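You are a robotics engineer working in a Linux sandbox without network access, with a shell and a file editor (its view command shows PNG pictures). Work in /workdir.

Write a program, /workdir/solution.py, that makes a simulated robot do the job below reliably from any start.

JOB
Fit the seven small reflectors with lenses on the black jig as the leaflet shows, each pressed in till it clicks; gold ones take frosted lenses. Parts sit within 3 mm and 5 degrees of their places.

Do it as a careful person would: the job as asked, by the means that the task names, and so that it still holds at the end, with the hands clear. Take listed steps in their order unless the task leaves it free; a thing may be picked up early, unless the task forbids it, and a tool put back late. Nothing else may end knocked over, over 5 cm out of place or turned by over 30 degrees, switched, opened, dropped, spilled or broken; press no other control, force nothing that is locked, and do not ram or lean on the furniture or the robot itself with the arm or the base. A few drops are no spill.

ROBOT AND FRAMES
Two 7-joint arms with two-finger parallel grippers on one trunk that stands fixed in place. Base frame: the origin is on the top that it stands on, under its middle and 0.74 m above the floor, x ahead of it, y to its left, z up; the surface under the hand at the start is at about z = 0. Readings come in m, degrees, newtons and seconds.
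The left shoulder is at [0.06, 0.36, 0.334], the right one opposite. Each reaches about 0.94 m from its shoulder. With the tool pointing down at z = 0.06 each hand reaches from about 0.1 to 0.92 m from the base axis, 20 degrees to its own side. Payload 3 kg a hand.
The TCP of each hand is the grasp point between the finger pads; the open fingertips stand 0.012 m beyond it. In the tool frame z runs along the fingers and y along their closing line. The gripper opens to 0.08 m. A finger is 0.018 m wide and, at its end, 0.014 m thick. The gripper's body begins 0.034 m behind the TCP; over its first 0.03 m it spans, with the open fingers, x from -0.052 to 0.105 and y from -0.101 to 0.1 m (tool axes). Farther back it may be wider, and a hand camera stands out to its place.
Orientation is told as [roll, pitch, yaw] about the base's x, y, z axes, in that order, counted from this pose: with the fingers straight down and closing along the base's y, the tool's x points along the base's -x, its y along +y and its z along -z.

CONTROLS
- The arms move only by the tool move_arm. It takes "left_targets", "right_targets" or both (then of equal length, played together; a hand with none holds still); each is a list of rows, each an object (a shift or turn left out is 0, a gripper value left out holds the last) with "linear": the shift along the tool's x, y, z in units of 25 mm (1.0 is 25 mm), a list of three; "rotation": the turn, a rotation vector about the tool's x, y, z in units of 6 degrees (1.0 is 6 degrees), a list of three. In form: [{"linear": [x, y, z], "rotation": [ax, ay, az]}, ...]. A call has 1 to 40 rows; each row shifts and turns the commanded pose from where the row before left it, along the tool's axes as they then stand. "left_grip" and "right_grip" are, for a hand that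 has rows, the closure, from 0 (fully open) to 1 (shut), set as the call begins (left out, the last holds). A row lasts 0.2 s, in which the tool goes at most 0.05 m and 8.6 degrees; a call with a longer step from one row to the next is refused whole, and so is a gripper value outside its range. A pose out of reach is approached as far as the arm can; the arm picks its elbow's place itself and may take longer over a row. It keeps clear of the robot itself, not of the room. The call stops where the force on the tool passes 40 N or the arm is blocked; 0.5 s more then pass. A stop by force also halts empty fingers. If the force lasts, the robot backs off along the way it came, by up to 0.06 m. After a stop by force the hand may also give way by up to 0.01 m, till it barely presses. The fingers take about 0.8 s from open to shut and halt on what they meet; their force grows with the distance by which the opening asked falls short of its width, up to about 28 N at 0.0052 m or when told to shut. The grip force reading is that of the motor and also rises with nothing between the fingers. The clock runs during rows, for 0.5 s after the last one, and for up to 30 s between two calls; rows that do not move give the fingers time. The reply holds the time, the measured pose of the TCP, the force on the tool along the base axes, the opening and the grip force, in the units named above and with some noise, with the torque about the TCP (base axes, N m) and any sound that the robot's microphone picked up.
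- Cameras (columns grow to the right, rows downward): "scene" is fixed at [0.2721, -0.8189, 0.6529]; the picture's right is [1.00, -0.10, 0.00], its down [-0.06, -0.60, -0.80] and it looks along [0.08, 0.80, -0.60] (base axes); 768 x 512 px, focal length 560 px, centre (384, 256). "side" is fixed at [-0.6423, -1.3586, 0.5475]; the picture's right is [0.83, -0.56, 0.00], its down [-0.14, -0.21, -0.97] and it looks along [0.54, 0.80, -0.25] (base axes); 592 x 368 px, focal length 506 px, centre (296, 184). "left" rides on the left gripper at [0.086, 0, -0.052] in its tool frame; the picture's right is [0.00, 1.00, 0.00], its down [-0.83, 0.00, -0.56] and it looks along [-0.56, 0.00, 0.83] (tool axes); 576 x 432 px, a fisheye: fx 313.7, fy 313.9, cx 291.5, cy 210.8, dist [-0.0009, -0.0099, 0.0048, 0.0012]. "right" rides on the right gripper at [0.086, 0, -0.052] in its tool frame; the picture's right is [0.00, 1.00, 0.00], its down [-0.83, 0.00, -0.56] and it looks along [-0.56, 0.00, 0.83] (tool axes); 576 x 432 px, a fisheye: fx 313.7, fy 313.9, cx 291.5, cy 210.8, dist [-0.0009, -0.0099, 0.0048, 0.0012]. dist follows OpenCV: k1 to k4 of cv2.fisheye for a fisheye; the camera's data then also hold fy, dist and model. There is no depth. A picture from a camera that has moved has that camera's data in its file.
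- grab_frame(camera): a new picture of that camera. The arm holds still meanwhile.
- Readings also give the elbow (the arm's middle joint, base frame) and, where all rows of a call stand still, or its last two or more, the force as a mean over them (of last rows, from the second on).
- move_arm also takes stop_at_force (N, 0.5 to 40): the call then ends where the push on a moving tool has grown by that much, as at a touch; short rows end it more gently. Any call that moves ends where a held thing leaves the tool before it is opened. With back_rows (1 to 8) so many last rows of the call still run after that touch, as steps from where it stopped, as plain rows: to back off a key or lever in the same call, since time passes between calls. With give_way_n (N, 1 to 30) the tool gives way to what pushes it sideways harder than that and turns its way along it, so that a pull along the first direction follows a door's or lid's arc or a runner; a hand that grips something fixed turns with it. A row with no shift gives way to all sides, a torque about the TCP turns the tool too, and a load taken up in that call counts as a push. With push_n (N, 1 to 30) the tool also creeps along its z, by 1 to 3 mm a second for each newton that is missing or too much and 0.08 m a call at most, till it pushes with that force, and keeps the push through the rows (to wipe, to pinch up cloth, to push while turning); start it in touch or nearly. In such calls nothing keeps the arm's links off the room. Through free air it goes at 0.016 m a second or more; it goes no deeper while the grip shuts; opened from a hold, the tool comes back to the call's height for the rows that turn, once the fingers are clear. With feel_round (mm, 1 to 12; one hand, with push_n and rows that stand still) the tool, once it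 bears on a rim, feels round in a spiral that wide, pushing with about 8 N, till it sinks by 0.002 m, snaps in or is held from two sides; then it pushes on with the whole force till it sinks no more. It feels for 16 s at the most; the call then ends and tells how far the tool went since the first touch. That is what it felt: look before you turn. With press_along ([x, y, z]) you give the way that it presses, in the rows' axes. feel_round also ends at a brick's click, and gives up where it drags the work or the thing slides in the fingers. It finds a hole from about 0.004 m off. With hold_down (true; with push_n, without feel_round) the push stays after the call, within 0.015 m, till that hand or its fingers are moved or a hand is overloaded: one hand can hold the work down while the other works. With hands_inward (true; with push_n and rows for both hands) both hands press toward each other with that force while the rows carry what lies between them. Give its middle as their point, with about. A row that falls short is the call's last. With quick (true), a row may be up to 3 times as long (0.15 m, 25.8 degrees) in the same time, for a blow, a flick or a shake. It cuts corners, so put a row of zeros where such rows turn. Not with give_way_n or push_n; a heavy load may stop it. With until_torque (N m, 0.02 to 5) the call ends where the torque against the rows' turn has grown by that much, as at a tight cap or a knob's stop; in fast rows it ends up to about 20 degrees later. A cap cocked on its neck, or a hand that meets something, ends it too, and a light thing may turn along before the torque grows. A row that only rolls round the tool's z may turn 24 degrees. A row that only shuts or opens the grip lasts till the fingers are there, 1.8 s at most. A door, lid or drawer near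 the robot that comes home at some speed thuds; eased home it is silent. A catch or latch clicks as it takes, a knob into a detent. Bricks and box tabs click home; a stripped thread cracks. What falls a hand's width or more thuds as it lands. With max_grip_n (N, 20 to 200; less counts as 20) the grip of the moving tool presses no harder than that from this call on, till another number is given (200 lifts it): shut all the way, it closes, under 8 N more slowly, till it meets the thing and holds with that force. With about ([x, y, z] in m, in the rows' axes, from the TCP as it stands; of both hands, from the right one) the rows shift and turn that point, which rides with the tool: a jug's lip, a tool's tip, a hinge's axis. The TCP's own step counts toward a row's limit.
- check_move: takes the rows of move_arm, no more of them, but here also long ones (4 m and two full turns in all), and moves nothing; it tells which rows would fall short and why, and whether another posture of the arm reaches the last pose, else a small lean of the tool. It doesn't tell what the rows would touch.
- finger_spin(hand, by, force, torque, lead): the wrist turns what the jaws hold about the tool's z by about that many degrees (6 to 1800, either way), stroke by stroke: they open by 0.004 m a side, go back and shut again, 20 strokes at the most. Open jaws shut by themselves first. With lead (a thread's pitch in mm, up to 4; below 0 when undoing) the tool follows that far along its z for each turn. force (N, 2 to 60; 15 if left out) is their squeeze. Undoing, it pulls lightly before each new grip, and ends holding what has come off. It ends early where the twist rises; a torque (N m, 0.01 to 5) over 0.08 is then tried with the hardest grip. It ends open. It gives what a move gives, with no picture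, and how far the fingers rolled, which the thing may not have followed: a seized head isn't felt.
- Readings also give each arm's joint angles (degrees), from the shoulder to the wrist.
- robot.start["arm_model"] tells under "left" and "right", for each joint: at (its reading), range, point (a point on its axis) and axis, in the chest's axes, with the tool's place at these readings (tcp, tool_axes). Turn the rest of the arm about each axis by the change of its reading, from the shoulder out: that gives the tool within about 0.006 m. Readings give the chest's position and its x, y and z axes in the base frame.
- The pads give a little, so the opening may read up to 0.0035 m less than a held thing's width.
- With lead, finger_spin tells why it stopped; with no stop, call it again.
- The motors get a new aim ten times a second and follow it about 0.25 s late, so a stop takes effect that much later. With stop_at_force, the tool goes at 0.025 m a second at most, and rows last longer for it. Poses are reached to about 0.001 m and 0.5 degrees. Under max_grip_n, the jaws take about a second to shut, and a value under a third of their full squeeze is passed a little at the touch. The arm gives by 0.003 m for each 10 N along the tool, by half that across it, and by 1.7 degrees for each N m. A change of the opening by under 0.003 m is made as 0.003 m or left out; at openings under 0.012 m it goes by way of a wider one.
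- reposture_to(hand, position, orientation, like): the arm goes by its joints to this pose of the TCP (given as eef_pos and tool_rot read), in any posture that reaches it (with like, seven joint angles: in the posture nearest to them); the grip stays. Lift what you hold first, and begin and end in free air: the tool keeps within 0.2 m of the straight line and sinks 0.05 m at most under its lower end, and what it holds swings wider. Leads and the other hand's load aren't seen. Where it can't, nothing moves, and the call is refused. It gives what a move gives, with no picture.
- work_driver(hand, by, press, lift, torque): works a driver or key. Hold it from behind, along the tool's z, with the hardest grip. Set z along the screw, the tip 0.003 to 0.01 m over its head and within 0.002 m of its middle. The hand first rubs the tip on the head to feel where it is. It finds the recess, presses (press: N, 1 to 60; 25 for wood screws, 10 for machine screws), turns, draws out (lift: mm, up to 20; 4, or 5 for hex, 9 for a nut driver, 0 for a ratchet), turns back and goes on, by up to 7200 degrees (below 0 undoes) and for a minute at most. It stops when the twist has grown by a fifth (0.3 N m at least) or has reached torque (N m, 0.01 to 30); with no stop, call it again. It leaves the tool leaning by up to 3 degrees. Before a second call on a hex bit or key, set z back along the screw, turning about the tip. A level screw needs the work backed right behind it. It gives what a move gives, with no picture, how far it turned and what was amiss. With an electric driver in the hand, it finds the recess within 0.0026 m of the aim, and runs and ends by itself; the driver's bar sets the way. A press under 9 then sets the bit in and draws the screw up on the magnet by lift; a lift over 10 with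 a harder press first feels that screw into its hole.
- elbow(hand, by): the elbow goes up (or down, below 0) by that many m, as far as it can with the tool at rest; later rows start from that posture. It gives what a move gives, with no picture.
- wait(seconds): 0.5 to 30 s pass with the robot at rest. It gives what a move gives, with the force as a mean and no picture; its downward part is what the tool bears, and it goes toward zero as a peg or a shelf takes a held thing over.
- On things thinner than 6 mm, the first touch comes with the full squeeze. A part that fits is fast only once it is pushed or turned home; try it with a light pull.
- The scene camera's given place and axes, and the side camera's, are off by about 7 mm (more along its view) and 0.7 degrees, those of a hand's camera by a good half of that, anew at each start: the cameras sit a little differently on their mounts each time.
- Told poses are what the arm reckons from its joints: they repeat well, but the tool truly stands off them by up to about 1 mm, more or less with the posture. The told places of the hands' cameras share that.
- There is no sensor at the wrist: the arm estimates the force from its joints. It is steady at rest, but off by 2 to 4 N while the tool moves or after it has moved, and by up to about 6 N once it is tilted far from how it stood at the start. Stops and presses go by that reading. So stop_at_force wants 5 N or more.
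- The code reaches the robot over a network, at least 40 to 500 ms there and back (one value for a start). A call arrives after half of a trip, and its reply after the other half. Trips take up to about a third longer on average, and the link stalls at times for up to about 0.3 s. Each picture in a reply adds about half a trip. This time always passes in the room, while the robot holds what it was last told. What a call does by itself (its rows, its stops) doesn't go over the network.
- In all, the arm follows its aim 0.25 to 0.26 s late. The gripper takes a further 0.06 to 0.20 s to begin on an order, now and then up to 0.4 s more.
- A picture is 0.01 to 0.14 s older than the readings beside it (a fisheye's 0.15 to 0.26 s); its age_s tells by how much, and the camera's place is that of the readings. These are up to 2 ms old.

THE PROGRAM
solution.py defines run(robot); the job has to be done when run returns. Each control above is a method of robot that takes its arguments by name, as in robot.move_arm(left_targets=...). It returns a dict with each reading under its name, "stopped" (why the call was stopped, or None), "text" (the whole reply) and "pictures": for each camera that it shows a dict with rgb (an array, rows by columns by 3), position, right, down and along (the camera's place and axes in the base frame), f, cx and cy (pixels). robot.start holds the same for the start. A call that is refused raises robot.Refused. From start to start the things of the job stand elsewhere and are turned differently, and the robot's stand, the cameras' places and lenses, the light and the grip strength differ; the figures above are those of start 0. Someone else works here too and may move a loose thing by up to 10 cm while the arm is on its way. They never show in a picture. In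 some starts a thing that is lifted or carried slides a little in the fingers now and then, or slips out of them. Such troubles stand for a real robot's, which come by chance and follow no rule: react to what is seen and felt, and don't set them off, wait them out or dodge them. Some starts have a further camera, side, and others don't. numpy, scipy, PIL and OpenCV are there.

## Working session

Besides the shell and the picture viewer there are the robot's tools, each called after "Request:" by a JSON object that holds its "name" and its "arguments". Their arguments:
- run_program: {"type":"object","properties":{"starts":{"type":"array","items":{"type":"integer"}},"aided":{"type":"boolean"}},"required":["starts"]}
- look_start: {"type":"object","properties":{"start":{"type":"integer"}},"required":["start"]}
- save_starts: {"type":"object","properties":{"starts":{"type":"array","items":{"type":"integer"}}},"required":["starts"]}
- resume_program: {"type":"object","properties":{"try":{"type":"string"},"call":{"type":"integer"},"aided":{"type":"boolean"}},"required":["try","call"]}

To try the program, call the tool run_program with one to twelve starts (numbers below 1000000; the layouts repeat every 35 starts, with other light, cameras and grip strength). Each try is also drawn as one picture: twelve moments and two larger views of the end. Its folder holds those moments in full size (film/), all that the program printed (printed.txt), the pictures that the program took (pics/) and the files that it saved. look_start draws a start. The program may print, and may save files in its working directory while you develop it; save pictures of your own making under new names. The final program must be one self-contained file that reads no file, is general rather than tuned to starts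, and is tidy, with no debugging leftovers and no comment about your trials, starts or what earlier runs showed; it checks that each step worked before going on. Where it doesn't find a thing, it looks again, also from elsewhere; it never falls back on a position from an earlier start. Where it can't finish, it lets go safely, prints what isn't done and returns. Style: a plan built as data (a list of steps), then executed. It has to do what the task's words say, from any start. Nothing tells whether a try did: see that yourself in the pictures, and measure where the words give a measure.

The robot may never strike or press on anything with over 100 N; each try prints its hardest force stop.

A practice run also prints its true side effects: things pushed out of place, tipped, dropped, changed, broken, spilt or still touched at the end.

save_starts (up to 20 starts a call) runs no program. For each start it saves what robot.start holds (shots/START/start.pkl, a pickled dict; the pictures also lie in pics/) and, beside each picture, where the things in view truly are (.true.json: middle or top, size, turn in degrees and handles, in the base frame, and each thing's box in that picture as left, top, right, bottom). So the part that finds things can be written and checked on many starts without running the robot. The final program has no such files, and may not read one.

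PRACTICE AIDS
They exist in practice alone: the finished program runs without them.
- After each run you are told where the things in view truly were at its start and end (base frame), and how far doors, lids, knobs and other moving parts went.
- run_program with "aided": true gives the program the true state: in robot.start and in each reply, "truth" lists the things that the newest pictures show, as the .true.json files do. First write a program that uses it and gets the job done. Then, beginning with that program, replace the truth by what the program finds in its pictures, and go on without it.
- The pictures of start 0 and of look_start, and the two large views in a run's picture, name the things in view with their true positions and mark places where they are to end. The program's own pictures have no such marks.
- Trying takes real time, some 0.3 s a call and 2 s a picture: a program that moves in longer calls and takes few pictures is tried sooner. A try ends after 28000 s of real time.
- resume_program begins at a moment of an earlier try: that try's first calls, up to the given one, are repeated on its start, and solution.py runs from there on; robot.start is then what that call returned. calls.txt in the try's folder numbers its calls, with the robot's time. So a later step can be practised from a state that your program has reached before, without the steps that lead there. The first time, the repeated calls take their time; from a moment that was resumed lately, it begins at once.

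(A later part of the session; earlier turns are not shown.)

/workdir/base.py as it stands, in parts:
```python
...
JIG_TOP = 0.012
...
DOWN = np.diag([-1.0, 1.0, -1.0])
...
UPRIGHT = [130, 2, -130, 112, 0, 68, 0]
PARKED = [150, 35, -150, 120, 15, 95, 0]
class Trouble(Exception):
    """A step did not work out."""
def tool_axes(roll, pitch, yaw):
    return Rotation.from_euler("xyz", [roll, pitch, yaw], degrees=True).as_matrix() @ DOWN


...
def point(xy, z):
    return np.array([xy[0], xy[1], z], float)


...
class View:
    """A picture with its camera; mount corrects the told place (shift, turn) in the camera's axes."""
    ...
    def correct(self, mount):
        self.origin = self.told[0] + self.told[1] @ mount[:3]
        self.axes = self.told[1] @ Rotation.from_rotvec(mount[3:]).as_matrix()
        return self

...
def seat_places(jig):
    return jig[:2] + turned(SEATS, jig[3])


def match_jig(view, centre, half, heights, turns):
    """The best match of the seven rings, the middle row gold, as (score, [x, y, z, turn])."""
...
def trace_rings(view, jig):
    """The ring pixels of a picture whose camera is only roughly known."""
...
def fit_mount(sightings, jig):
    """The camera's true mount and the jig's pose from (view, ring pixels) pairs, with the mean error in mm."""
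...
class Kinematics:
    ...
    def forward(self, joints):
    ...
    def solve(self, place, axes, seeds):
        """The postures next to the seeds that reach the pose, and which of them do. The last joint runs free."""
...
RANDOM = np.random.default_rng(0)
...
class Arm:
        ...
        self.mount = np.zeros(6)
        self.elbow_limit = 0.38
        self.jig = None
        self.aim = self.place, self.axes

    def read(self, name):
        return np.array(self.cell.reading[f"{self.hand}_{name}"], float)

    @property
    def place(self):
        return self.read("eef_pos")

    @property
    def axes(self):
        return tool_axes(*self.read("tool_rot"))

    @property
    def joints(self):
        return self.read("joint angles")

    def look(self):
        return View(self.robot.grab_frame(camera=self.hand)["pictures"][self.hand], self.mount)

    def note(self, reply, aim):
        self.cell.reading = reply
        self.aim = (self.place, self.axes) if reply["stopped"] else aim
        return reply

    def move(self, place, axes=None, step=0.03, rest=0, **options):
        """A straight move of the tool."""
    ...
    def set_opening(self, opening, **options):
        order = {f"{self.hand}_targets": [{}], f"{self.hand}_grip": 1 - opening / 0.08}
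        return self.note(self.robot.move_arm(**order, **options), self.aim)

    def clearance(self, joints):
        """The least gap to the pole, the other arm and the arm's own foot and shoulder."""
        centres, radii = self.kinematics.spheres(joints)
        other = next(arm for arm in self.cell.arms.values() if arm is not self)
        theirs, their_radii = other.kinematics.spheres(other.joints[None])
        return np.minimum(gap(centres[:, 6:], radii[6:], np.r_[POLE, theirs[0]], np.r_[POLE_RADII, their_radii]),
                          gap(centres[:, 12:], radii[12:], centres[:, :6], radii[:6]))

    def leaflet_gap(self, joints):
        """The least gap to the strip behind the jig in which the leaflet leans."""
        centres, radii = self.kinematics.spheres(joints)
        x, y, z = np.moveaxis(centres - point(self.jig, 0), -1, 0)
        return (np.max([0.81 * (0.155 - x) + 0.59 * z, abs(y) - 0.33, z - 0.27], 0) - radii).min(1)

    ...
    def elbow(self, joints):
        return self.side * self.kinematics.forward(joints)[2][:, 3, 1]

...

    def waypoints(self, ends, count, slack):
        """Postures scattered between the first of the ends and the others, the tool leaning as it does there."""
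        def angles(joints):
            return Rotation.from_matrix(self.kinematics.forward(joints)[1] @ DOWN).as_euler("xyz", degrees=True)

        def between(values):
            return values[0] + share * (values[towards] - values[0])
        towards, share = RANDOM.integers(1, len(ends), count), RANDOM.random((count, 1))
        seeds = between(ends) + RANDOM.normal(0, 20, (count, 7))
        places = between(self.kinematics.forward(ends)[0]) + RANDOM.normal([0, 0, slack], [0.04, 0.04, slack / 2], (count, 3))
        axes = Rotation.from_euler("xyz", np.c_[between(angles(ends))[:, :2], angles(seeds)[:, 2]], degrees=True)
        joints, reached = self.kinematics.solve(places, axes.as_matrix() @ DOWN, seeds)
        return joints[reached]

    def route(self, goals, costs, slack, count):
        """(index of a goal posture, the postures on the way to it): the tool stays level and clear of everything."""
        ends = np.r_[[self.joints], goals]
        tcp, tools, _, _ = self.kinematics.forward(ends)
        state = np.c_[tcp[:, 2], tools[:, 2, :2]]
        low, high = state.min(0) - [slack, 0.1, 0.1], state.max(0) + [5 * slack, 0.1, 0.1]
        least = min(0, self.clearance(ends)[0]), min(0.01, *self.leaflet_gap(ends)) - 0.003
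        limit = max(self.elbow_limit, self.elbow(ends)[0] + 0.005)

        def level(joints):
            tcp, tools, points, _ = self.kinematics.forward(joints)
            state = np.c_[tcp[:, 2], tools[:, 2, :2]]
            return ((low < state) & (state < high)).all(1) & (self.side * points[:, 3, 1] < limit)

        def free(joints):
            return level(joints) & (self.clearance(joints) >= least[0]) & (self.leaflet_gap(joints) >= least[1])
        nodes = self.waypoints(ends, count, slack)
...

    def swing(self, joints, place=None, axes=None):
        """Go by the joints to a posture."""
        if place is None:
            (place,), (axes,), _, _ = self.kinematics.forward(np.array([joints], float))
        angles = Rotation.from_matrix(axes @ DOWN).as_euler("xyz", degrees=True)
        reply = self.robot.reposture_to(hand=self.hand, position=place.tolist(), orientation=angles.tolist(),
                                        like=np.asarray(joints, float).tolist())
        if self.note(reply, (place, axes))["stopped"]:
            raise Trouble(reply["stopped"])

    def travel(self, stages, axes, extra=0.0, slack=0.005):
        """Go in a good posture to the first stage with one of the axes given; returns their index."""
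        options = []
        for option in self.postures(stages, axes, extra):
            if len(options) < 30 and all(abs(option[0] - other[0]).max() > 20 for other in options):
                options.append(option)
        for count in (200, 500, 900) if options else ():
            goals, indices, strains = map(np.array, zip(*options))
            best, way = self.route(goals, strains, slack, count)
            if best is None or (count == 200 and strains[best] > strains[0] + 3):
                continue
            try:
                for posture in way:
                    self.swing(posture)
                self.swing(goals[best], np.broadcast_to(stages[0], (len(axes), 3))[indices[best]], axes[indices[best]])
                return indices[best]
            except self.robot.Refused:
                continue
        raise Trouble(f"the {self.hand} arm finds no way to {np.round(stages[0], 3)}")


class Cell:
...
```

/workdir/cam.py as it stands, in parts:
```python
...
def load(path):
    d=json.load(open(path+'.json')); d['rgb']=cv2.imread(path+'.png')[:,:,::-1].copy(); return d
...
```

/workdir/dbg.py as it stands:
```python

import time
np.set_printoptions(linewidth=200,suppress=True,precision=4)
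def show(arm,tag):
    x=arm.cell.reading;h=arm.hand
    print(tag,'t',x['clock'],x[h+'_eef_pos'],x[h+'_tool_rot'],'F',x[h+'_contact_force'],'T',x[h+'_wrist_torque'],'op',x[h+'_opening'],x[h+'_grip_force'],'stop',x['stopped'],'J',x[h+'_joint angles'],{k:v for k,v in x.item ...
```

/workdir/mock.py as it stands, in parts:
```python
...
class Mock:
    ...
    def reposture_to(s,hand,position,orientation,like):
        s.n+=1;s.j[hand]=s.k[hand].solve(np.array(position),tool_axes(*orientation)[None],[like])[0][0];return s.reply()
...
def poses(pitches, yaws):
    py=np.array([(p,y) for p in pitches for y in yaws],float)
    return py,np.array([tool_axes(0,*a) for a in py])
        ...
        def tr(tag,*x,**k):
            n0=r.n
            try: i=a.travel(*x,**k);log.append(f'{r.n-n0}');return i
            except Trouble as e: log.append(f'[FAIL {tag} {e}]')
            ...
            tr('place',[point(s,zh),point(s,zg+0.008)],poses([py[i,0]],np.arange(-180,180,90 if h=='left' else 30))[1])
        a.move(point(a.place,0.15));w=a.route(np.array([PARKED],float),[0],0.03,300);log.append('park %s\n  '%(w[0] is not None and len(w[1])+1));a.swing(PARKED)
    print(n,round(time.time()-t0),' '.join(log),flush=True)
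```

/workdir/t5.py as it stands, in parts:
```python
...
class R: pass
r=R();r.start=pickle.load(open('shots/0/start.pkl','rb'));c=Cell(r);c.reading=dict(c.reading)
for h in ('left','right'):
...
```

```bash
cd /workdir && python3 - <<'EOF'
s=open('base.py').read()
a=s.index('    def waypoints(self');b=s.index('        def free(joints)')
s=s[:a]+'''    def waypoints(self, ends, count, slack):
        """Postures scattered between the first of the ends and the others, the tool leaning about as it does there."""
        def angles(joints):
            return Rotation.from_matrix(self.kinematics.forward(joints)[1] @ DOWN).as_euler("xyz", degrees=True)

        def between(values, spread):
            return values[0] + share * (values[towards] - values[0]) + RANDOM.normal(0, spread, (count, len(spread)))
        towards, share = RANDOM.integers(1, len(ends), count), RANDOM.random((count, 1))
        seeds = between(ends, [20] * 7)
        places = between(self.kinematics.forward(ends)[0], [0.04, 0.04, slack]) + [0, 0, 2 * slack]
        axes = Rotation.from_euler("xyz", np.c_[between(angles(ends)[:, :2], [6, 8]), angles(seeds)[:, 2]], degrees=True)
        joints, reached = self.kinematics.solve(places, axes.as_matrix() @ DOWN, seeds)
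        return joints[reached]

    def route(self, goals, costs, slack, count):
        """(index of a goal posture, the postures on the way to it): the tool keeps its height, clear of everything."""
        ends = np.r_[[self.joints], goals]
        tcp, tools, _, _ = self.kinematics.forward(ends)
        floor, ceiling = tcp[:, 2].min() - slack, tcp[:, 2].max() + 6 * slack
        leans = tools[:, 2, :2].min(0), tools[:, 2, :2].max(0)
        least = min(0, self.clearance(ends)[0]), min(0.01, *self.leaflet_gap(ends)) - 0.003
        limit = max(self.elbow_limit, self.elbow(ends)[0] + 0.005)

        def level(joints):
            tcp, tools, points, _ = self.kinematics.forward(joints)
            tilt = np.linalg.norm(tools[:, 2, :2] - np.clip(tools[:, 2, :2], *leans), axis=1)
            return ((tcp[:, 2] - 0.04 * tilt > floor) & (tcp[:, 2] < ceiling) & (tilt < 0.3)
                    & (self.side * points[:, 3, 1] < limit))

'''+s[b:]
open('base.py','w').write(s)
s=open('mock.py').read()
s=s.replace("w=a.route(np.array([PARKED],float),[0],0.03,300);log.append('park %s\\n  '%(w[0] is not None and len(w[1])+1));a.swing(PARKED)","log.append('park');tr('park',[np.array([0.42,0.32*a.side,0.52])],poses([0,15],[-60,-30,0,30,60])[1],slack=0.02);log.append('\\n')")
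open('mock.py','w').write(s)
EOF
export OMP_NUM_THREADS=1; (python3 mock.py $(seq 0 2 34) > m0.txt &) ; timeout 570 python3 mock.py $(seq 1 2 34) > m1.txt; sleep 20; cat m0.txt m1.txt | grep -v '^ *$' | grep -c .;  cat m0.txt m1.txt | grep FAIL; head -12 m0.txt
```

```text
70
4 12 1 1 2 1 1 | 1(0) 1 1(0) 1 1(0) 1 1(10) 1 1(10) 1 2(0) 1 1(0) 1 park [FAIL park the left arm finds no way to [0.42 0.32 0.52]] 
 1 [FAIL cal the right arm finds no way to [0.371 0.184 0.13 ]] [FAIL cal the right arm finds no way to [0.341 0.184 0.12 ]] [FAIL cal the right arm finds no way to [0.341 0.184 0.12 ]] [FAIL cal the right arm finds no way to [0.361 0.184 0.06 ]] | 2(20) [FAIL place the right arm finds no way to [0.341 0.264 0.1  ]] 2(10) [FAIL place the right arm finds no way to [0.341 0.184 0.1  ]] 2(0) [FAIL place the right arm finds no way to [0.341 0.104 0.1  ]] 2(20) [FAIL place the right arm finds no way to [0.411 0.224 0.1  ]] 1(10) [FAIL place the right arm finds no way to [0.411 0.144 0.1  ]] 1(20) [FAIL place the right arm finds no way to [0.271 0.224 0.1  ]] 1(10) [FAIL place the right arm finds no way to [0.271 0.144 0.1  ]] park 4 
12 11 1 1 2 1 1 | 1(0) 1 1(0) 1 1(0) 1 1(10) 2 1(0) 1 2(0) 1 1(0) 1 park [FAIL park the left arm finds no way to [0.42 0.32 0.52]] 
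 1 [FAIL cal the right arm finds no way to [0.382 0.179 0.13 ]] [FAIL cal the right arm finds no way to [0.352 0.179 0.12 ]] [FAIL cal the right arm finds no way to [0.352 0.179 0.12 ]] [FAIL cal the right arm finds no way to [0.372 0.179 0.06 ]] | 2(20) [FAIL place the right arm finds no way to [0.352 0.259 0.1  ]] 1(20) [FAIL place the right arm finds no way to [0.352 0.179 0.1  ]] 2(10) [FAIL place the right arm finds no way to [0.352 0.099 0.1  ]] 1(20) [FAIL place the right arm finds no way to [0.422 0.219 0.1  ]] 1(10) [FAIL place the right arm finds no way to [0.422 0.139 0.1  ]] 1(0) [FAIL place the right arm finds no way to [0.282 0.219 0.1  ]] 1(10) [FAIL place the right arm finds no way to [0.282 0.139 0.1  ]] park 4 
1 12 1 1 1 1 1 | 1(0) 1 1(0) 1 1(0) 1 2(20) 2 1(20) 1 2(0) 1 1(0) 1 park [FAIL park the left arm finds no way to [0.42 0.32 0.52]] 
 1 [FAIL cal the right arm finds no way to [0.387 0.198 0.13 ]] [FAIL cal the right arm finds no way to [0.357 0.198 0.12 ]] [FAIL cal the right arm finds no way to [0.357 0.198 0.12 ]] [FAIL cal the right arm finds no way to [0.377 0.198 0.06 ]] | 2(20) [FAIL place the right arm finds no way to [0.357 0.278 0.1  ]] 2(10) [FAIL place the right arm finds no way to [0.357 0.198 0.1  ]] 1(10) [FAIL place the right arm finds no way to [0.357 0.118 0.1  ]] 1(0) [FAIL place the right arm finds no way to [0.427 0.238 0.1  ]] 2(0) [FAIL place the right arm finds no way to [0.427 0.158 0.1  ]] 1(0) [FAIL place the right arm finds no way to [0.287 0.238 0.1  ]] 1(10) [FAIL place the right arm finds no way to [0.287 0.158 0.1  ]] park [FAIL park the right arm finds no way to [ 0.42 -0.32  0.52]] 
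13 11 1 1 2 1 1 | 1(0) 1 1(0) 1 1(0) 1 2(20) 1 1(10) 2 2(0) 1 1(0) 1 park [FAIL park the left arm finds no way to [0.42 0.32 0.52]] 
 1 [FAIL cal the right arm finds no way to [0.375 0.179 0.13 ]] [FAIL cal the right arm finds no way to [0.345 0.179 0.12 ]] [FAIL cal the right arm finds no way to [0.345 0.179 0.12 ]] [FAIL cal the right arm finds no way to [0.365 0.179 0.06 ]] | 2(20) [FAIL place the right arm finds no way to [0.345 0.259 0.1  ]] 2(10) [FAIL place the right arm finds no way to [0.345 0.179 0.1  ]] 1(10) [FAIL place the right arm finds no way to [0.345 0.099 0.1  ]] 1(20) [FAIL place the right arm finds no way to [0.415 0.219 0.1  ]] 3(10) [FAIL place the right arm finds no way to [0.415 0.139 0.1  ]] 3(0) [FAIL place the right arm finds no way to [0.275 0.219 0.1  ]] 1(10) [FAIL place the right arm finds no way to [0.275 0.139 0.1  ]] park 5 
19 11 1 1 2 1 1 | 1(0) 1 1(0) 1 1(0) 1 2(0) 1 1(0) 1 2(0) 1 1(0) 1 park [FAIL park the left arm finds no way to [0.42 0.32 0.52]] 
 1 [FAIL cal the right arm finds no way to [0.396 0.178 0.13 ]] [FAIL cal the right arm finds no way to [0.366 0.178 0.12 ]] [FAIL cal the right arm finds no way to [0.366 0.178 0.12 ]] [FAIL cal the right arm finds no way to [0.386 0.178 0.06 ]] | 2(20) [FAIL place the right arm finds no way to [0.366 0.258 0.1  ]] 2(10) [FAIL place the right arm finds no way to [0.366 0.178 0.1  ]] 1(10) [FAIL place the right arm finds no way to [0.366 0.098 0.1  ]] 1(20) [FAIL place the right arm finds no way to [0.436 0.218 0.1  ]] 2(0) [FAIL place the right arm finds no way to [0.436 0.138 0.1  ]] 1(0) [FAIL place the right arm finds no way to [0.296 0.218 0.1  ]] 1(20) [FAIL place the right arm finds no way to [0.296 0.138 0.1  ]] park 1 
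 1 1 2 1 1 | 2(0) 3 2(0) 2 3(0) 1 1(0) 3 [FAIL pick the right arm finds no way to [ 0.195 -0.341  0.1  ]] 1(10) 1 1(10) 2 park 5 
0 13 1 1 1 1 1 | 1(10) 1 1(0) 1 1(0) 1 2(0) 2 2(0) 2 2(0) 2 1(0) 2 park 2 
 1 1 1 1 1 | 2(20) 3 1(10) 1 2(0) 3 2(0) 1 3(0) 3 2(0) 1 2(10) 2 park 1 

2 13 1 1 1 2 1 | 1(10) 1 1(0) 1 1(0) 1 2(0) 2 1(10) 1 2(0) 2 1(0) 2 park 2 
 1 1 1 1 1 | 2(0) 3 2(10) 2 2(0) 3 1(10) 2 2(10) 2 2(0) 2 2(20) 1 park 1 

4 12 1 1 2 1 1 | 1(0) 1 1(0) 1 1(0) 1 1(10) 1 1(10) 1 2(0) 1 1(0) 1 park [FAIL park the left arm finds no way to [0.42 0.32 0.52]] 
 1 [FAIL cal the right arm finds no way to [0.371 0.184 0.13 ]] [FAIL cal the right arm finds no way to [0.341 0.184 0.12 ]] [FAIL cal the right arm finds no way to [0.341 0.184 0.12 ]] [FAIL cal the right arm finds no way to [0.361 0.184 0.06 ]] | 2(20) [FAIL place the right arm finds no way to [0.341 0.264 0.1  ]] 2(10) [FAIL place the right arm finds no way to [0.341 0.184 0.1  ]] 2(0) [FAIL place the right arm finds no way to [0.341 0.104 0.1  ]] 2(20) [FAIL place the right arm finds no way to [0.411 0.224 0.1  ]] 1(10) [FAIL place the right arm finds no way to [0.411 0.144 0.1  ]] 1(20) [FAIL place the right arm finds no way to [0.271 0.224 0.1  ]] 1(10) [FAIL place the right arm finds no way to [0.271 0.144 0.1  ]] park 4 

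6 13 1 1 1 2 1 | 1(0) 1 1(0) 1 1(0) 1 2(0) 2 1(10) 1 2(0) 2 1(10) 1 park 2 
 1 1 1 1 1 | 2(20) 2 2(20) 1 2(0) 3 1(10) 1 2(0) 3 1(0) 1 3(0) 2 park 1 
```

```bash
cd /workdir && cat > common.py <<'EOF'

def poses(pitches, yaws):
    py=np.array([(p,y) for p in pitches for y in yaws],float)
    return py,np.array([tool_axes(0,*a) for a in py])

def park(a):
    a.travel([point(a.jig,0.15)+[0.05,0,0]],poses([10,20],[-30,0,30])[1],slack=0.01)
    a.travel([np.array([0.42,0.32*a.side,0.52])],poses([0,15],[-60,-30,0,30,60])[1],slack=0.02);show(a,'park')

def begin(robot):
    cell=Cell(robot);L,R=cell.arms['left'],cell.arms['right'];R.elbow_limit=0.6
    for a in (L,R):
        a.move(point(a.place,0.36));a.move(np.array([0.6,0.34*a.side,0.36]),tool_axes(0,0,0));a.swing(UPRIGHT);a.swing(PARKED);show(a,'parked')
    sc,j0=match_jig(View(robot.grab_frame(camera='scene')['pictures']['scene']),(0.34,0.06),(0.1,0.2),[0.002,0.012,0.022],np.radians([-3,0,3]))
    L.jig=R.jig=j0;L.elbow_limit=max(0.38,j0[1]+0.4)
    for a in (R,L):
        t=time.time()
        a.travel([np.array([0.42,j0[1]+0.25*a.side,0.30])],poses([25],[-15,0,15])[1],slack=0.02);show(a,'survey')
        robot.wait(seconds=0.5)
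        v=a.look()
        sc,j=match_jig(v,j0[:2],0.04,[0.002,0.012,0.022],np.radians([-3,0,3]));print('jig',sc,j,time.time()-t)
        j[2]=JIG_TOP
        S=[]
        for d,p,y in (((0.03,0,0.13),20,0),((0,0,0.12),0,-75),((0,0,0.12),0,75),((0.02,0,0.06),0,0)):
            a.travel([point(j,0)+d],poses([p],[y-10,y,y+10])[1],slack=0.01)
            robot.wait(seconds=0.5)
            u=a.look();pts=trace_rings(u,j);S.append((u,pts));print(len(pts))
        a.mount,a.jig,e=fit_mount(S,j);print('mount',a.mount,a.jig,e)
        S.append((v,trace_rings(v.correct(a.mount),a.jig)))
        a.mount,a.jig,e=fit_mount(S,a.jig);print('mount',len(S[-1][1]),a.mount,a.jig,e,time.time()-t)
        if a is R: park(a)
    pickle.dump({h:(a.mount,a.jig) for h,a in cell.arms.items()},open('cal.pkl','wb'))
    return cell,L,R
EOF
sed -i 's/^import time$/import time,pickle/' dbg.py
cat > test1.py <<'EOF'

def run(robot):
    T=robot.start['truth']
    cell,L,R=begin(robot)
    a=L
    lens=[t for t in T if 'frosted' in t['name']]+[t for t in T if 'clear' in t['name']]
    seats=seat_places(a.jig)
    for k,pitch in ((0,0),(1,0),(3,10),(4,20)):
        c=lens[k]['centre']
        py,ax=poses([pitch],np.arange(-180,180,15));zg=0.0175+0.009*np.sin(np.radians(pitch))
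        i=a.travel([point(c,0.055),point(c,zg)],ax);show(a,'hover')
        a.set_opening(0.068);show(a,'open');a.look()
        a.move(point(c,zg),step=0.01,rest=2);show(a,'down')
        a.set_opening(0.0,max_grip_n=20);show(a,'shut');a.look()
        a.move(point(c,0.055),rest=2);show(a,'up');a.look()
        py,ax=poses([pitch],np.arange(-180,180,90)+np.degrees(a.jig[3]))
        s=seats[k]
        a.travel([point(s,0.055),point(s,0.03)],ax);show(a,'over')
        a.move(point(s,0.04),rest=2);show(a,'low');a.look()
        a.move(point(s,zg+0.004),step=0.002,stop_at_force=8);show(a,'set')
        a.set_opening(0.066);show(a,'rel')
        a.move(point(s,0.055),rest=2);show(a,'up');a.look()
    park(L)
    a=R
    refl=[t for t in T if 'gold' in t['name']]+[t for t in T if 'silver' in t['name']]
    seats=seat_places(a.jig)
    for k,pitch in ((0,0),(1,20),(3,10),(4,0)):
        c=refl[k]['centre']
        py,ax=poses([pitch],np.arange(-180,180,15));zg=0.044
        try: i=a.travel([point(c,0.1),point(c,zg)],ax);show(a,'hover')
        except Trouble as e: print(e);continue
        a.set_opening(0.045);show(a,'open');a.look()
        a.move(point(c,zg),step=0.01,rest=2);show(a,'down')
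        a.set_opening(0.0,max_grip_n=200);show(a,'shut');a.look()
        a.move(point(c,0.1),rest=2);show(a,'up');a.look()
        py,ax=poses([pitch],np.arange(-180,180,30))
        s=seats[k]
        a.travel([point(s,0.1),point(s,0.05)],ax);show(a,'over')
        a.move(point(s,0.066),rest=2);show(a,'low');a.look()
        a.move(point(s,0.045),step=0.002,stop_at_force=6);show(a,'set')
        for q in range(10):
            a.move(a.aim[0]-[0,0,0.001],rest=2);show(a,'push')
            if abs(a.read('contact_force')[2])>28: break
        a.look()
        a.set_opening(0.045);show(a,'rel')
        a.move(point(s,0.1),rest=2);show(a,'up');a.look()
    robot.grab_frame(camera='scene')
EOF
cat base.py dbg.py common.py test1.py > solution.py
```

```text
(no output)
```

Request:
{"name": "run_program", "arguments": {"starts": [0], "aided": true}}

```text
start 0: the program crashed; ended at 93 s after 55 calls; force stops 0; side effects: nest lens2 is still touched; picture: runs/008_start0/film.png
truly, at the start (base frame, m): small clear lens middle [0.241, 0.35, 0.008], turned -86.0 degrees; small clear lens middle [0.285, 0.284, 0.008], turned -86.0 degrees; small frosted lens middle [0.323, 0.355, 0.008], turned -86.0 degrees; small frosted lens middle [0.368, 0.289, 0.008], turned -86.0 degrees; small frosted lens middle [0.331, 0.219, 0.008], turned -86.0 degrees; small clear lens middle [0.204, 0.28, 0.008], turned -86.0 degrees; small clear lens middle [0.249, 0.212, 0.008], turned -86.0 degrees; small silver reflector middle [0.389, -0.269, 0.021], turned -99.0 degrees; small silver reflector middle [0.258, -0.318, 0.021], turned -99.0 degrees; small gold reflector middle [0.309, -0.257, 0.021], turned -99.0 degrees; small gold reflector middle [0.339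, -0.331, 0.021], turned -99.0 degrees; small gold reflector middle [0.286, -0.389, 0.021], turned -99.0 degrees; small silver reflector middle [0.42, -0.342, 0.021], turned -99.0 degrees; small silver reflector middle [0.368, -0.402, 0.021], turned -99.0 degrees; lens fitting leaflet middle [0.612, -0.092, 0.133], turned -88.0 degrees; dark green tray middle [0.286, 0.284, 0.006], turned -86.0 degrees
truly, at the end (base frame, m): small clear lens middle [0.241, 0.35, 0.008], turned -86.0 degrees; small clear lens middle [0.285, 0.284, 0.008], turned -86.0 degrees; small frosted lens middle [0.362, 0.334, 0.069], turned -69.0 degrees; small frosted lens middle [0.368, 0.289, 0.008], turned -86.0 degrees; small frosted lens middle [0.331, 0.219, 0.008], turned -86.0 degrees; small clear lens middle [0.204, 0.28, 0.008], turned -86.0 degrees; small clear lens middle [0.249, 0.212, 0.008], turned -86.0 degrees; small silver reflector middle [0.389, -0.269, 0.021], turned -99.0 degrees; small silver reflector middle [0.258, -0.318, 0.021], turned -99.0 degrees; small gold reflector middle [0.309, -0.257, 0.021], turned -99.0 degrees; small gold reflector middle [0.339, -0.331, 0.021], turned -99.0 degrees; small gold reflector middle [0.286, -0.389, 0.021], turned -99.0 degrees; small silver reflector middle [0.42, -0.342, 0.021], turned -99.0 degrees; small silver reflector middle [0.368, -0.402, 0.021], turned -99.0 degrees; dark green tray middle [0.286, 0.284, 0.006], turned -86.0 degrees
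None J [125.1, 29.2, -120.1, 135.0, 29.2, 88.6, 2.7] {}
jig 0.65767086 [ 0.352 -0.02   0.012  0.   ] 2.6621413230895996
350
344
343
296
mount [-0.001  -0.0017  0.0027 -0.0045  0.0061  0.0006] [ 0.355  -0.0203  0.0124  0.0078] 0.10856776418319394
mount 310 [-0.0005 -0.0017  0.0027 -0.0047  0.0028  0.0084] [ 0.355  -0.0203  0.0123 -0.0009] 0.14687804432278218 16.626951694488525
park t 55.6 [0.4195, -0.3199, 0.5202] [0.1, 14.8, 0.2] F [-0.3, -0.5, -0.5] T [0.15, -0.02, -0.05] op 0.08 0.0 stop None J [117.5, 40.9, -135.3, 111.9, 22.1, 112.4, -22.9] {}
survey t 57.3 [0.42, 0.2439, 0.2999] [0.0, 25.0, 14.9] F [0.4, 0.6, 0.6] T [-0.07, 0.11, 0.05] op 0.08 0.0 stop None J [133.1, 24.3, -125.3, 135.2, 26.3, 86.1, 7.9] {}
jig 0.604398 [ 0.35  -0.013  0.022  0.   ] 2.685673475265503
350
347
321
301
mount [-0.0059 -0.0006  0.0109 -0.0053 -0.0027 -0.0025] [ 0.354  -0.0201  0.0116  0.0037] 0.09688338510928125
mount 276 [-0.0055 -0.0006  0.0109 -0.0048 -0.0059  0.0018] [ 0.354  -0.0201  0.0115 -0.0013] 0.13464472695442145 16.804235219955444
hover t 83.5 [0.3236, 0.3554, 0.0554] [0.1, 0.0, -135.1] F [-0.1, 0.1, 0.3] T [0.15, -0.14, 0.06] op 0.08 0.0 stop None J [30.1, 19.1, -41.0, 153.2, -133.5, -17.3, -9.5] {}
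open t 84.6 [0.3236, 0.3553, 0.0553] [0.0, 0.0, -135.0] F [-0.1, 0.2, 0.3] T [0.13, -0.15, 0.04] op 0.068 0.1 stop None J [30.2, 19.1, -41.0, 153.2, -133.5, -17.3, -9.4] {}
down t 86.6 [0.3228, 0.3546, 0.0172] [0.0, 0.0, -135.0] F [-1.0, 0.6, 0.7] T [0.09, -0.08, 0.09] op 0.068 0.0 stop None J [6.0, 22.2, -19.1, 154.0, -123.9, -8.6, -22.7] {}
shut t 88.0 [0.3228, 0.3546, 0.0172] [0.0, 0.0, -135.0] F [-1.0, 0.7, 0.6] T [0.09, -0.08, 0.1] op 0.054 18.6 stop None J [5.9, 22.2, -19.1, 154.0, -123.9, -8.6, -22.6] {}
up t 89.6 [0.3229, 0.3548, 0.055] [0.0, 0.0, -135.0] F [-0.7, 0.5, -0.4] T [0.01, 0.04, 0.17] op 0.054 18.4 stop None J [31.6, 19.4, -42.8, 153.8, -131.2, -17.4, -12.0] {}
Traceback (most recent call last):
  File "solution.py", line 487, in run
    a.travel([point(s,0.055),point(s,0.03)],ax);show(a,'over')
    ~~~~~~~~^^^^^^^^^^^^^^^^^^^^^^^^^^^^^^^^^^^
  File "solution.py", line 422, in travel
    raise Trouble(f"the {self.hand} arm finds no way to {np.round(stages[0], 3)}")
<run_path>.Trouble: the left arm finds no way to [0.354 0.06  0.055]
```

```bash
cd /workdir && tail -14 runs/008_start0/calls.txt | cut -c1-420; ls runs/008_start0 runs/008_start0/pics | head -70
```

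```text
39 73.0 s grab_frame
40 75.9 s reposture_to
41 77.1 s wait
42 77.2 s grab_frame
43 81.0 s reposture_to
44 83.5 s reposture_to
45 84.6 s move_arm
46 84.7 s grab_frame
47 86.6 s move_arm
48 88.0 s move_arm
49 88.1 s grab_frame
50 89.6 s move_arm
51 89.7 s grab_frame
52 91.2 s reposture_to
runs/008_start0:
cal.pkl
calls.txt
film
film.png
pics
printed.txt
solution.py

runs/008_start0/pics:
000_left.json
000_left.png
000_right.json
000_right.png
000_scene.json
000_scene.png
000_side.json
000_side.png
013_scene.json
013_scene.png
016_right.json
016_right.png
020_right.json
020_right.png
024_right.json
024_right.png
028_right.json
028_right.png
031_right.json
031_right.png
038_left.json
038_left.png
042_left.json
042_left.png
045_left.json
045_left.png
050_left.json
050_left.png
054_left.json
054_left.png
059_left.json
059_left.png
063_left.json
063_left.png
065_left.json
065_left.png
```

```bash
cd /workdir && python3 - <<'EOF'
import pickle,numpy as np
r=pickle.load(open('shots/0/start.pkl','rb'));c=pickle.load(open('runs/008_start0/cal.pkl','rb'))
import json
T=json.load(open('shots/0/pics/000_scene.true.json'))['things']
open('res0.py','w').write(f'''
MODEL={json.loads(json.dumps(r['arm_model']))!r}
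CAL={ {h:[x.tolist() for x in v] for h,v in c.items()}!r}
T={[dict(name=t['name'],centre=t['centre']) for t in T]!r}
def resume(robot):
    robot.start.setdefault('arm_model',MODEL)
    if 'left_eef_pos' not in robot.start: robot.start.update(robot.wait(seconds=0.5))
    cell=Cell(robot);L,R=cell.arms['left'],cell.arms['right'];R.elbow_limit=0.6
    for h,a in cell.arms.items(): a.mount,a.jig=map(np.array,CAL[h])
    return cell,L,R
''')
s=open('base.py').read()
s=s.replace("            except self.robot.Refused:\n                continue","            except self.robot.Refused as refusal:\n                print('refused', refusal, np.round(self.joints), np.round(way), np.round(goals[best]))\n                continue")
open('base.py','w').write(s)
s=open('test1.py').read()
s=s.replace("    T=robot.start['truth']\n    cell,L,R=begin(robot)","    cell,L,R=resume(robot)")
open('test1.py','w').write(s)
EOF
cat base.py dbg.py common.py res0.py test1.py > solution.py
```

```text
(no output)
```

Request:
{"name": "resume_program", "arguments": {"try": "runs/008_start0", "call": 41}}

```text
start 0: the program crashed; ended at 92 s after 13 calls; force stops 0; side effects: nest lens2 is still touched; picture: runs/009_start0/film.png
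truly, at the start (base frame, m): small clear lens middle [0.241, 0.35, 0.008], turned -86.0 degrees; small clear lens middle [0.285, 0.284, 0.008], turned -86.0 degrees; small frosted lens middle [0.323, 0.355, 0.008], turned -86.0 degrees; small frosted lens middle [0.368, 0.289, 0.008], turned -86.0 degrees; small frosted lens middle [0.331, 0.219, 0.008], turned -86.0 degrees; small clear lens middle [0.204, 0.28, 0.008], turned -86.0 degrees; small clear lens middle [0.249, 0.212, 0.008], turned -86.0 degrees; small silver reflector middle [0.389, -0.269, 0.021], turned -99.0 degrees; small silver reflector middle [0.258, -0.318, 0.021], turned -99.0 degrees; small gold reflector middle [0.309, -0.257, 0.021], turned -99.0 degrees; small gold reflector middle [0.339, -0.331, 0.021], turned -99.0 degrees; small gold reflector middle [0.286, -0.389, 0.021], turned -99.0 degrees; small silver reflector middle [0.42, -0.342, 0.021], turned -99.0 degrees; small silver reflector middle [0.368, -0.402, 0.021], turned -99.0 degrees; lens fitting leaflet middle [0.612, -0.092, 0.133], turned -88.0 degrees; dark green tray middle [0.286, 0.284, 0.006], turned -86.0 degrees
truly, at the end (base frame, m): small clear lens middle [0.241, 0.35, 0.008], turned -86.0 degrees; small clear lens middle [0.285, 0.284, 0.008], turned -86.0 degrees; small frosted lens middle [0.335, 0.256, 0.056], turned -91.0 degrees; small frosted lens middle [0.368, 0.289, 0.008], turned -86.0 degrees; small frosted lens middle [0.331, 0.219, 0.008], turned -86.0 degrees; small clear lens middle [0.204, 0.28, 0.008], turned -86.0 degrees; small clear lens middle [0.249, 0.212, 0.008], turned -86.0 degrees; small silver reflector middle [0.389, -0.269, 0.021], turned -99.0 degrees; small silver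 reflector middle [0.258, -0.318, 0.021], turned -99.0 degrees; small gold reflector middle [0.309, -0.257, 0.021], turned -99.0 degrees; small gold reflector middle [0.339, -0.331, 0.021], turned -99.0 degrees; small gold reflector middle [0.286, -0.389, 0.021], turned -99.0 degrees; small silver reflector middle [0.42, -0.342, 0.021], turned -99.0 degrees; small silver reflector middle [0.368, -0.402, 0.021], turned -99.0 degrees; dark green tray middle [0.286, 0.284, 0.006], turned -86.0 degrees; lens fitting leaflet middle [0.612, -0.092, 0.133], turned -88.0 degrees
hover t 83.0 [0.3224, 0.3549, 0.0551] [-0.2, 0.1, -135.1] F [-0.3, 0.2, 0.7] T [0.06, -0.03, 0.06] op 0.08 0.1 stop None J [29.7, 19.0, -40.0, 153.0, -135.0, -17.0, -7.5] {}
open t 84.0 [0.3226, 0.3549, 0.0552] [-0.2, 0.1, -135.0] F [-0.3, 0.3, 0.7] T [0.09, -0.05, 0.08] op 0.068 0.0 stop None J [29.8, 19.1, -40.1, 153.0, -135.0, -17.0, -7.4] {}
down t 86.0 [0.3227, 0.3543, 0.0174] [-0.2, 0.1, -135.0] F [-0.4, 0.2, 0.1] T [0.04, -0.02, 0.05] op 0.068 0.1 stop None J [7.2, 22.4, -19.7, 153.5, -126.0, -8.9, -19.8] {}
shut t 87.4 [0.3227, 0.3543, 0.0175] [-0.1, 0.1, -135.0] F [-0.4, 0.3, 0.5] T [0.05, 0.02, 0.07] op 0.054 18.0 stop None J [7.2, 22.4, -19.7, 153.5, -126.0, -8.9, -19.8] {}
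up t 89.0 [0.3227, 0.3551, 0.0552] [-0.2, 0.1, -135.0] F [-1.5, -0.9, 0.6] T [0.14, -0.13, 0.18] op 0.054 18.3 stop None J [31.4, 19.3, -42.0, 153.4, -133.1, -17.3, -9.6] {}
refused it found no way there; nothing moved [  31.   19.  -42.  153. -133.  -17.  -10.] [[ 42.   9. -42. 167. -62.  -5. -24.]] [ 41.  16.   4. 151.  -4.  13. -41.]
refused it found no way there; nothing moved [  31.   19.  -42.  153. -133.  -17.  -10.] [[ 14.   3.  -9. 169. -55.   5. -32.]] [ 19.  17.  21. 150. -25.  15. -27.]
refused it found no way there; nothing moved [  18.   13.  -19.  158. -115.  -13.  -23.] [[  18.   13.  -19.  158. -114.  -13.  -24.]] [ 19.  17.  21. 150. -25.  15. -27.]
Traceback (most recent call last):
  File "solution.py", line 497, in run
    a.travel([point(s,0.055),point(s,0.03)],ax);show(a,'over')
    ~~~~~~~~^^^^^^^^^^^^^^^^^^^^^^^^^^^^^^^^^^^
  File "solution.py", line 423, in travel
    raise Trouble(f"the {self.hand} arm finds no way to {np.round(stages[0], 3)}")
<run_path>.Trouble: the left arm finds no way to [0.354 0.06  0.055]
```

```bash
cd /workdir && cat runs/009_start0/calls.txt | tail -16 && cat > test2.py <<'EOF'

def run(robot):
    cell,L,R=resume(robot);a=L
    show(a,'start')
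    home=a.joints.copy()
    def tr(j,tag=''):
        j=np.array(j,float);tcp,tool,_,_=a.kinematics.forward(j[None])
        try:
            t=a.cell.reading['clock'];a.swing(j);print(tag,'ok',j.round(),tcp.round(3),'got',a.joints.round(),round(a.cell.reading['clock']-t,1));return True
        except robot.Refused as e: print(tag,'REFUSED',j.round(),tcp.round(3),a.clearance(j[None]),str(e)[:60]);return False
    g=np.array([42,9,-42,167,-62,-5,-24.])
    for f in (1,0.75,0.5,0.25):
        if tr(home+f*(g-home),f'f={f}'): tr(home,'back')
    g=np.array([19,17,21,150,-25,15,-27.])
    print(a.kinematics.forward(np.linspace(home,g,11))[0])
    for f in (1,0.75,0.5,0.25):
        if tr(home+f*(g-home),f'f={f}'): tr(home,'back')
    for f in np.linspace(0.1,1,10): tr(home+f*(g-home),'steps')
EOF
cat base.py dbg.py common.py res0.py test2.py > solution.py
```

```text
36 70.0 s reposture_to
37 71.8 s reposture_to
38 72.9 s wait
39 73.0 s grab_frame
40 75.9 s reposture_to
41 77.1 s wait
42 79.2 s reposture_to
43 83.0 s reposture_to
44 84.0 s move_arm
45 84.1 s grab_frame
46 86.0 s move_arm
47 87.4 s move_arm
48 87.5 s grab_frame
49 89.0 s move_arm
50 89.1 s grab_frame
51 92.2 s reposture_to
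```

Request:
{"name": "resume_program", "arguments": {"try": "runs/008_start0", "call": 50}}

```text
start 0: the program ran to its end; ended at 113 s after 22 calls; force stops 0; side effects: nest lens2 is still touched; picture: runs/010_start0/film.png
truly, at the start (base frame, m): small clear lens middle [0.241, 0.35, 0.008], turned -86.0 degrees; small clear lens middle [0.285, 0.284, 0.008], turned -86.0 degrees; small frosted lens middle [0.323, 0.355, 0.008], turned -86.0 degrees; small frosted lens middle [0.368, 0.289, 0.008], turned -86.0 degrees; small frosted lens middle [0.331, 0.219, 0.008], turned -86.0 degrees; small clear lens middle [0.204, 0.28, 0.008], turned -86.0 degrees; small clear lens middle [0.249, 0.212, 0.008], turned -86.0 degrees; small silver reflector middle [0.389, -0.269, 0.021], turned -99.0 degrees; small silver reflector middle [0.258, -0.318, 0.021], turned -99.0 degrees; small gold reflector middle [0.309, -0.257, 0.021], turned -99.0 degrees; small gold reflector middle [0.339, -0.331, 0.021], turned -99.0 degrees; small gold reflector middle [0.286, -0.389, 0.021], turned -99.0 degrees; small silver reflector middle [0.42, -0.342, 0.021], turned -99.0 degrees; small silver reflector middle [0.368, -0.402, 0.021], turned -99.0 degrees; lens fitting leaflet middle [0.612, -0.092, 0.133], turned -88.0 degrees; dark green tray middle [0.286, 0.284, 0.006], turned -86.0 degrees
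truly, at the end (base frame, m): small clear lens middle [0.241, 0.35, 0.008], turned -86.0 degrees; small clear lens middle [0.285, 0.284, 0.008], turned -86.0 degrees; small frosted lens middle [0.361, 0.06, 0.048], turned -42.0 degrees; small frosted lens middle [0.368, 0.289, 0.008], turned -86.0 degrees; small frosted lens middle [0.331, 0.219, 0.008], turned -86.0 degrees; small clear lens middle [0.204, 0.28, 0.008], turned -86.0 degrees; small clear lens middle [0.249, 0.212, 0.008], turned -86.0 degrees; small silver reflector middle [0.389, -0.269, 0.021], turned -99.0 degrees; small silver reflector middle [0.258, -0.318, 0.021], turned -99.0 degrees; small gold reflector middle [0.309, -0.257, 0.021], turned -99.0 degrees; small gold reflector middle [0.339, -0.331, 0.021], turned -99.0 degrees; small gold reflector middle [0.286, -0.389, 0.021], turned -99.0 degrees; small silver reflector middle [0.42, -0.342, 0.021], turned -99.0 degrees; small silver reflector middle [0.368, -0.402, 0.021], turned -99.0 degrees; dark green tray middle [0.286, 0.284, 0.006], turned -86.0 degrees; lens fitting leaflet middle [0.612, -0.092, 0.133], turned -88.0 degrees
. -11. -18.] [[0.361 0.303 0.06 ]] got [  36.   15.  -41.  159. -102.  -11.  -13.] 1.7
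back ok [  32.   19.  -43.  154. -131.  -17.  -12.] [[0.323 0.355 0.055]] got [  33.   20.  -45.  154. -128.  -18.  -15.] 1.6
f=0.25 ok [  34.   17.  -43.  157. -114.  -14.  -15.] [[0.344 0.323 0.057]] got [  35.   17.  -43.  157. -114.  -14.  -16.] 1.2
back ok [  32.   19.  -43.  154. -131.  -17.  -12.] [[0.323 0.355 0.055]] got [  32.   20.  -43.  154. -132.  -18.  -11.] 1.2
[[0.3227 0.3554 0.0551]
 [0.3488 0.3201 0.0483]
 [0.3708 0.2858 0.0442]
 [0.3883 0.2528 0.0423]
 [0.4009 0.2212 0.042 ]
 [0.4082 0.1912 0.0429]
 [0.4101 0.1627 0.0447]
 [0.4062 0.1355 0.047 ]
 [0.3965 0.1096 0.0497]
 [0.381  0.0847 0.0529]
 [0.3597 0.0609 0.0568]]
f=1 REFUSED [ 19.  17.  21. 150. -25.  15. -27.] [[0.36  0.061 0.057]] [0.1814] it found no way there; nothing moved
f=0.75 REFUSED [ 22.  18.   5. 151. -52.   7. -23.] [[0.402 0.122 0.048]] [0.1851] it found no way there; nothing moved
f=0.5 REFUSED [ 25.  18. -11. 152. -78.  -1. -20.] [[0.408 0.191 0.043]] [0.1673] it found no way there; nothing moved
f=0.25 ok [  28.   19.  -27.  153. -105.   -9.  -16.] [[0.38  0.269 0.043]] got [  28.   18.  -26.  153. -105.   -9.  -16.] 1.8
back ok [  32.   19.  -43.  154. -131.  -17.  -12.] [[0.323 0.355 0.055]] got [  33.   20.  -44.  154. -130.  -18.  -13.] 1.5
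steps ok [  30.   19.  -36.  153. -121.  -14.  -14.] [[0.349 0.32  0.048]] got [  30.   19.  -36.  153. -121.  -14.  -13.] 1.0
steps ok [  29.   19.  -30.  153. -110.  -11.  -15.] [[0.371 0.286 0.044]] got [  28.   19.  -29.  152. -113.  -11.  -12.] 1.1
steps ok [ 28.  19. -24. 153. -99.  -8. -16.] [[0.388 0.253 0.042]] got [ 26.  18. -22. 153. -99.  -7. -18.] 1.2
steps ok [ 27.  18. -17. 152. -89.  -4. -18.] [[0.401 0.221 0.042]] got [ 26.  18. -16. 153. -87.  -4. -19.] 1.0
steps ok [ 25.  18. -11. 152. -78.  -1. -20.] [[0.408 0.191 0.043]] got [ 27.  18. -13. 152. -79.  -2. -18.] 1.0
steps ok [ 24.  18.  -5. 152. -67.   2. -21.] [[0.41  0.163 0.045]] got [ 25.  18.  -5. 152. -66.   2. -23.] 1.1
steps ok [ 23.  18.   2. 151. -57.   5. -22.] [[0.406 0.135 0.047]] got [ 24.  18.   1. 151. -56.   5. -23.] 1.1
steps ok [ 22.  17.   8. 151. -46.   9. -24.] [[0.397 0.11  0.05 ]] got [ 22.  18.   8. 151. -46.   8. -24.] 1.0
steps ok [ 20.  17.  15. 150. -36.  12. -26.] [[0.381 0.085 0.053]] got [ 20.  17.  15. 150. -37.  12. -25.] 1.1
steps ok [ 19.  17.  21. 150. -25.  15. -27.] [[0.36  0.061 0.057]] got [ 17.  17.  23. 150. -26.  16. -26.] 1.1
```

```bash
cd /workdir && cut -c1-200 runs/010_start0/printed.txt | head -9; cat > t6.py <<'EOF'
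from mock import *
r=Mock(0);k=r.k['left']
for a,b in (([31,19,-42,153,-133,-17,-10],[42,9,-42,167,-62,-5,-24]),([31,19,-42,153,-133,-17,-10],[14,3,-9,169,-55,5,-32]),([18,13,-19,158,-115,-13,-23],[19,17,21,150,-25,15,-27]),([32,19,-43,154,-131,-17,-12],[25,18,-11,152,-78,-1,-20]),([32,19,-43,154,-131,-17,-12],[28,19,-27,153,-105,-9,-16]),([32,19,-43,154,-131,-17,-12],[37,14,-42,160,-97,-11,-18])):
    p,t,_,_=k.forward(np.linspace(a,b,9));print(a,b,'\n z',p[:,2],'\n tilt',np.degrees(np.arccos(-t[:,2,2])).round(1))
EOF
python3 t6.py
```

```text
start t 89.6 [0.3228, 0.3547, 0.055] [0.0, 0.0, -135.0] F [-0.7, 0.5, -0.4] T [0.01, 0.04, 0.17] op 0.054 18.5 stop None J [31.6, 19.4, -42.8, 153.8, -131.2, -17.4, -12.0] {}
f=1 REFUSED [ 42.   9. -42. 167. -62.  -5. -24.] [[0.374 0.292 0.065]] [0.0762] it found no way there; nothing moved
f=0.75 ok [ 39.  12. -42. 164. -79.  -8. -21.] [[0.372 0.293 0.064]] got [ 39.  11. -42. 163. -81.  -8. -19.] 2.1
back ok [  32.   19.  -43.  154. -131.  -17.  -12.] [[0.323 0.355 0.055]] got [  34.   20.  -45.  154. -129.  -18.  -14.] 2.0
f=0.5 ok [ 37.  14. -42. 160. -97. -11. -18.] [[0.361 0.303 0.06 ]] got [  36.   15.  -41.  159. -102.  -11.  -13.] 1.7
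back ok [  32.   19.  -43.  154. -131.  -17.  -12.] [[0.323 0.355 0.055]] got [  33.   20.  -45.  154. -128.  -18.  -15.] 1.6
f=0.25 ok [  34.   17.  -43.  157. -114.  -14.  -15.] [[0.344 0.323 0.057]] got [  35.   17.  -43.  157. -114.  -14.  -16.] 1.2
back ok [  32.   19.  -43.  154. -131.  -17.  -12.] [[0.323 0.355 0.055]] got [  32.   20.  -43.  154. -132.  -18.  -11.] 1.2
[[0.3227 0.3554 0.0551]
[31, 19, -42, 153, -133, -17, -10] [42, 9, -42, 167, -62, -5, -24] 
 z [0.057 0.057 0.058 0.06  0.061 0.063 0.064 0.065 0.065] 
 tilt [0.9 3.1 5.2 6.9 8.1 8.9 9.3 9.2 8.8]
[31, 19, -42, 153, -133, -17, -10] [14, 3, -9, 169, -55, 5, -32] 
 z [0.057 0.056 0.056 0.059 0.061 0.064 0.067 0.069 0.07 ] 
 tilt [0.9 3.8 6.2 7.8 8.7 8.9 8.6 7.8 6.9]
[18, 13, -19, 158, -115, -13, -23] [19, 17, 21, 150, -25, 15, -27] 
 z [0.064 0.061 0.06  0.059 0.058 0.058 0.057 0.057 0.057] 
 tilt [ 8.6  9.6 10.6 11.  10.7  9.5  7.4  4.4  0.5]
[32, 19, -43, 154, -131, -17, -12] [25, 18, -11, 152, -78, -1, -20] 
 z [0.056 0.051 0.048 0.046 0.044 0.043 0.043 0.043 0.044] 
 tilt [ 0.5  2.8  4.8  6.6  8.1  9.2 10.1 10.6 10.8]
[32, 19, -43, 154, -131, -17, -12] [28, 19, -27, 153, -105, -9, -16] 
 z [0.056 0.053 0.051 0.049 0.047 0.045 0.043 0.042 0.041] 
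 tilt [0.5 1.6 2.6 3.6 4.5 5.4 6.2 6.9 7.5]
[32, 19, -43, 154, -131, -17, -12] [37, 14, -42, 160, -97, -11, -18] 
 z [0.056 0.056 0.056 0.057 0.058 0.059 0.059 0.06  0.062] 
 tilt [0.5 1.7 2.9 4.1 5.1 6.  6.8 7.6 8.2]
```

```bash
cd /workdir && python3 - <<'EOF'
s=open('base.py').read()
a=s.index('    def swing(self');b=s.index('    def travel(self')
s=s[:a]+'''    def swing(self, joints, place=None, axes=None):
        """Go by the joints to a posture; with a load, in pieces that each tilt it only a little."""
        leg = np.linspace(self.joints, joints, 41)
        places, tools, _, _ = self.kinematics.forward(leg)
        if place is not None:
            places[-1], tools[-1] = place, axes
        stops = [0]
        for i in range(1, 40):
            if self.holding and np.linalg.norm(tools[i + 1, 2] - tools[stops[-1], 2]) > 0.1:
                stops.append(i)
        for i in stops[1:] + [40]:
            angles = Rotation.from_matrix(tools[i] @ DOWN).as_euler("xyz", degrees=True)
            reply = self.robot.reposture_to(hand=self.hand, position=places[i].tolist(), orientation=angles.tolist(),
                                            like=leg[i].tolist())
            if self.note(reply, (places[i], tools[i]))["stopped"]:
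                raise Trouble(reply["stopped"])

'''+s[b:]
s=s.replace('''    def look(self):''','''    @property
    def holding(self):
        return self.read("grip_force") > 5 and self.read("opening") > 0.008

    def look(self):''')
open('base.py','w').write(s)
EOF
cat base.py dbg.py common.py res0.py test1.py > solution.py
```

```text
(no output)
```

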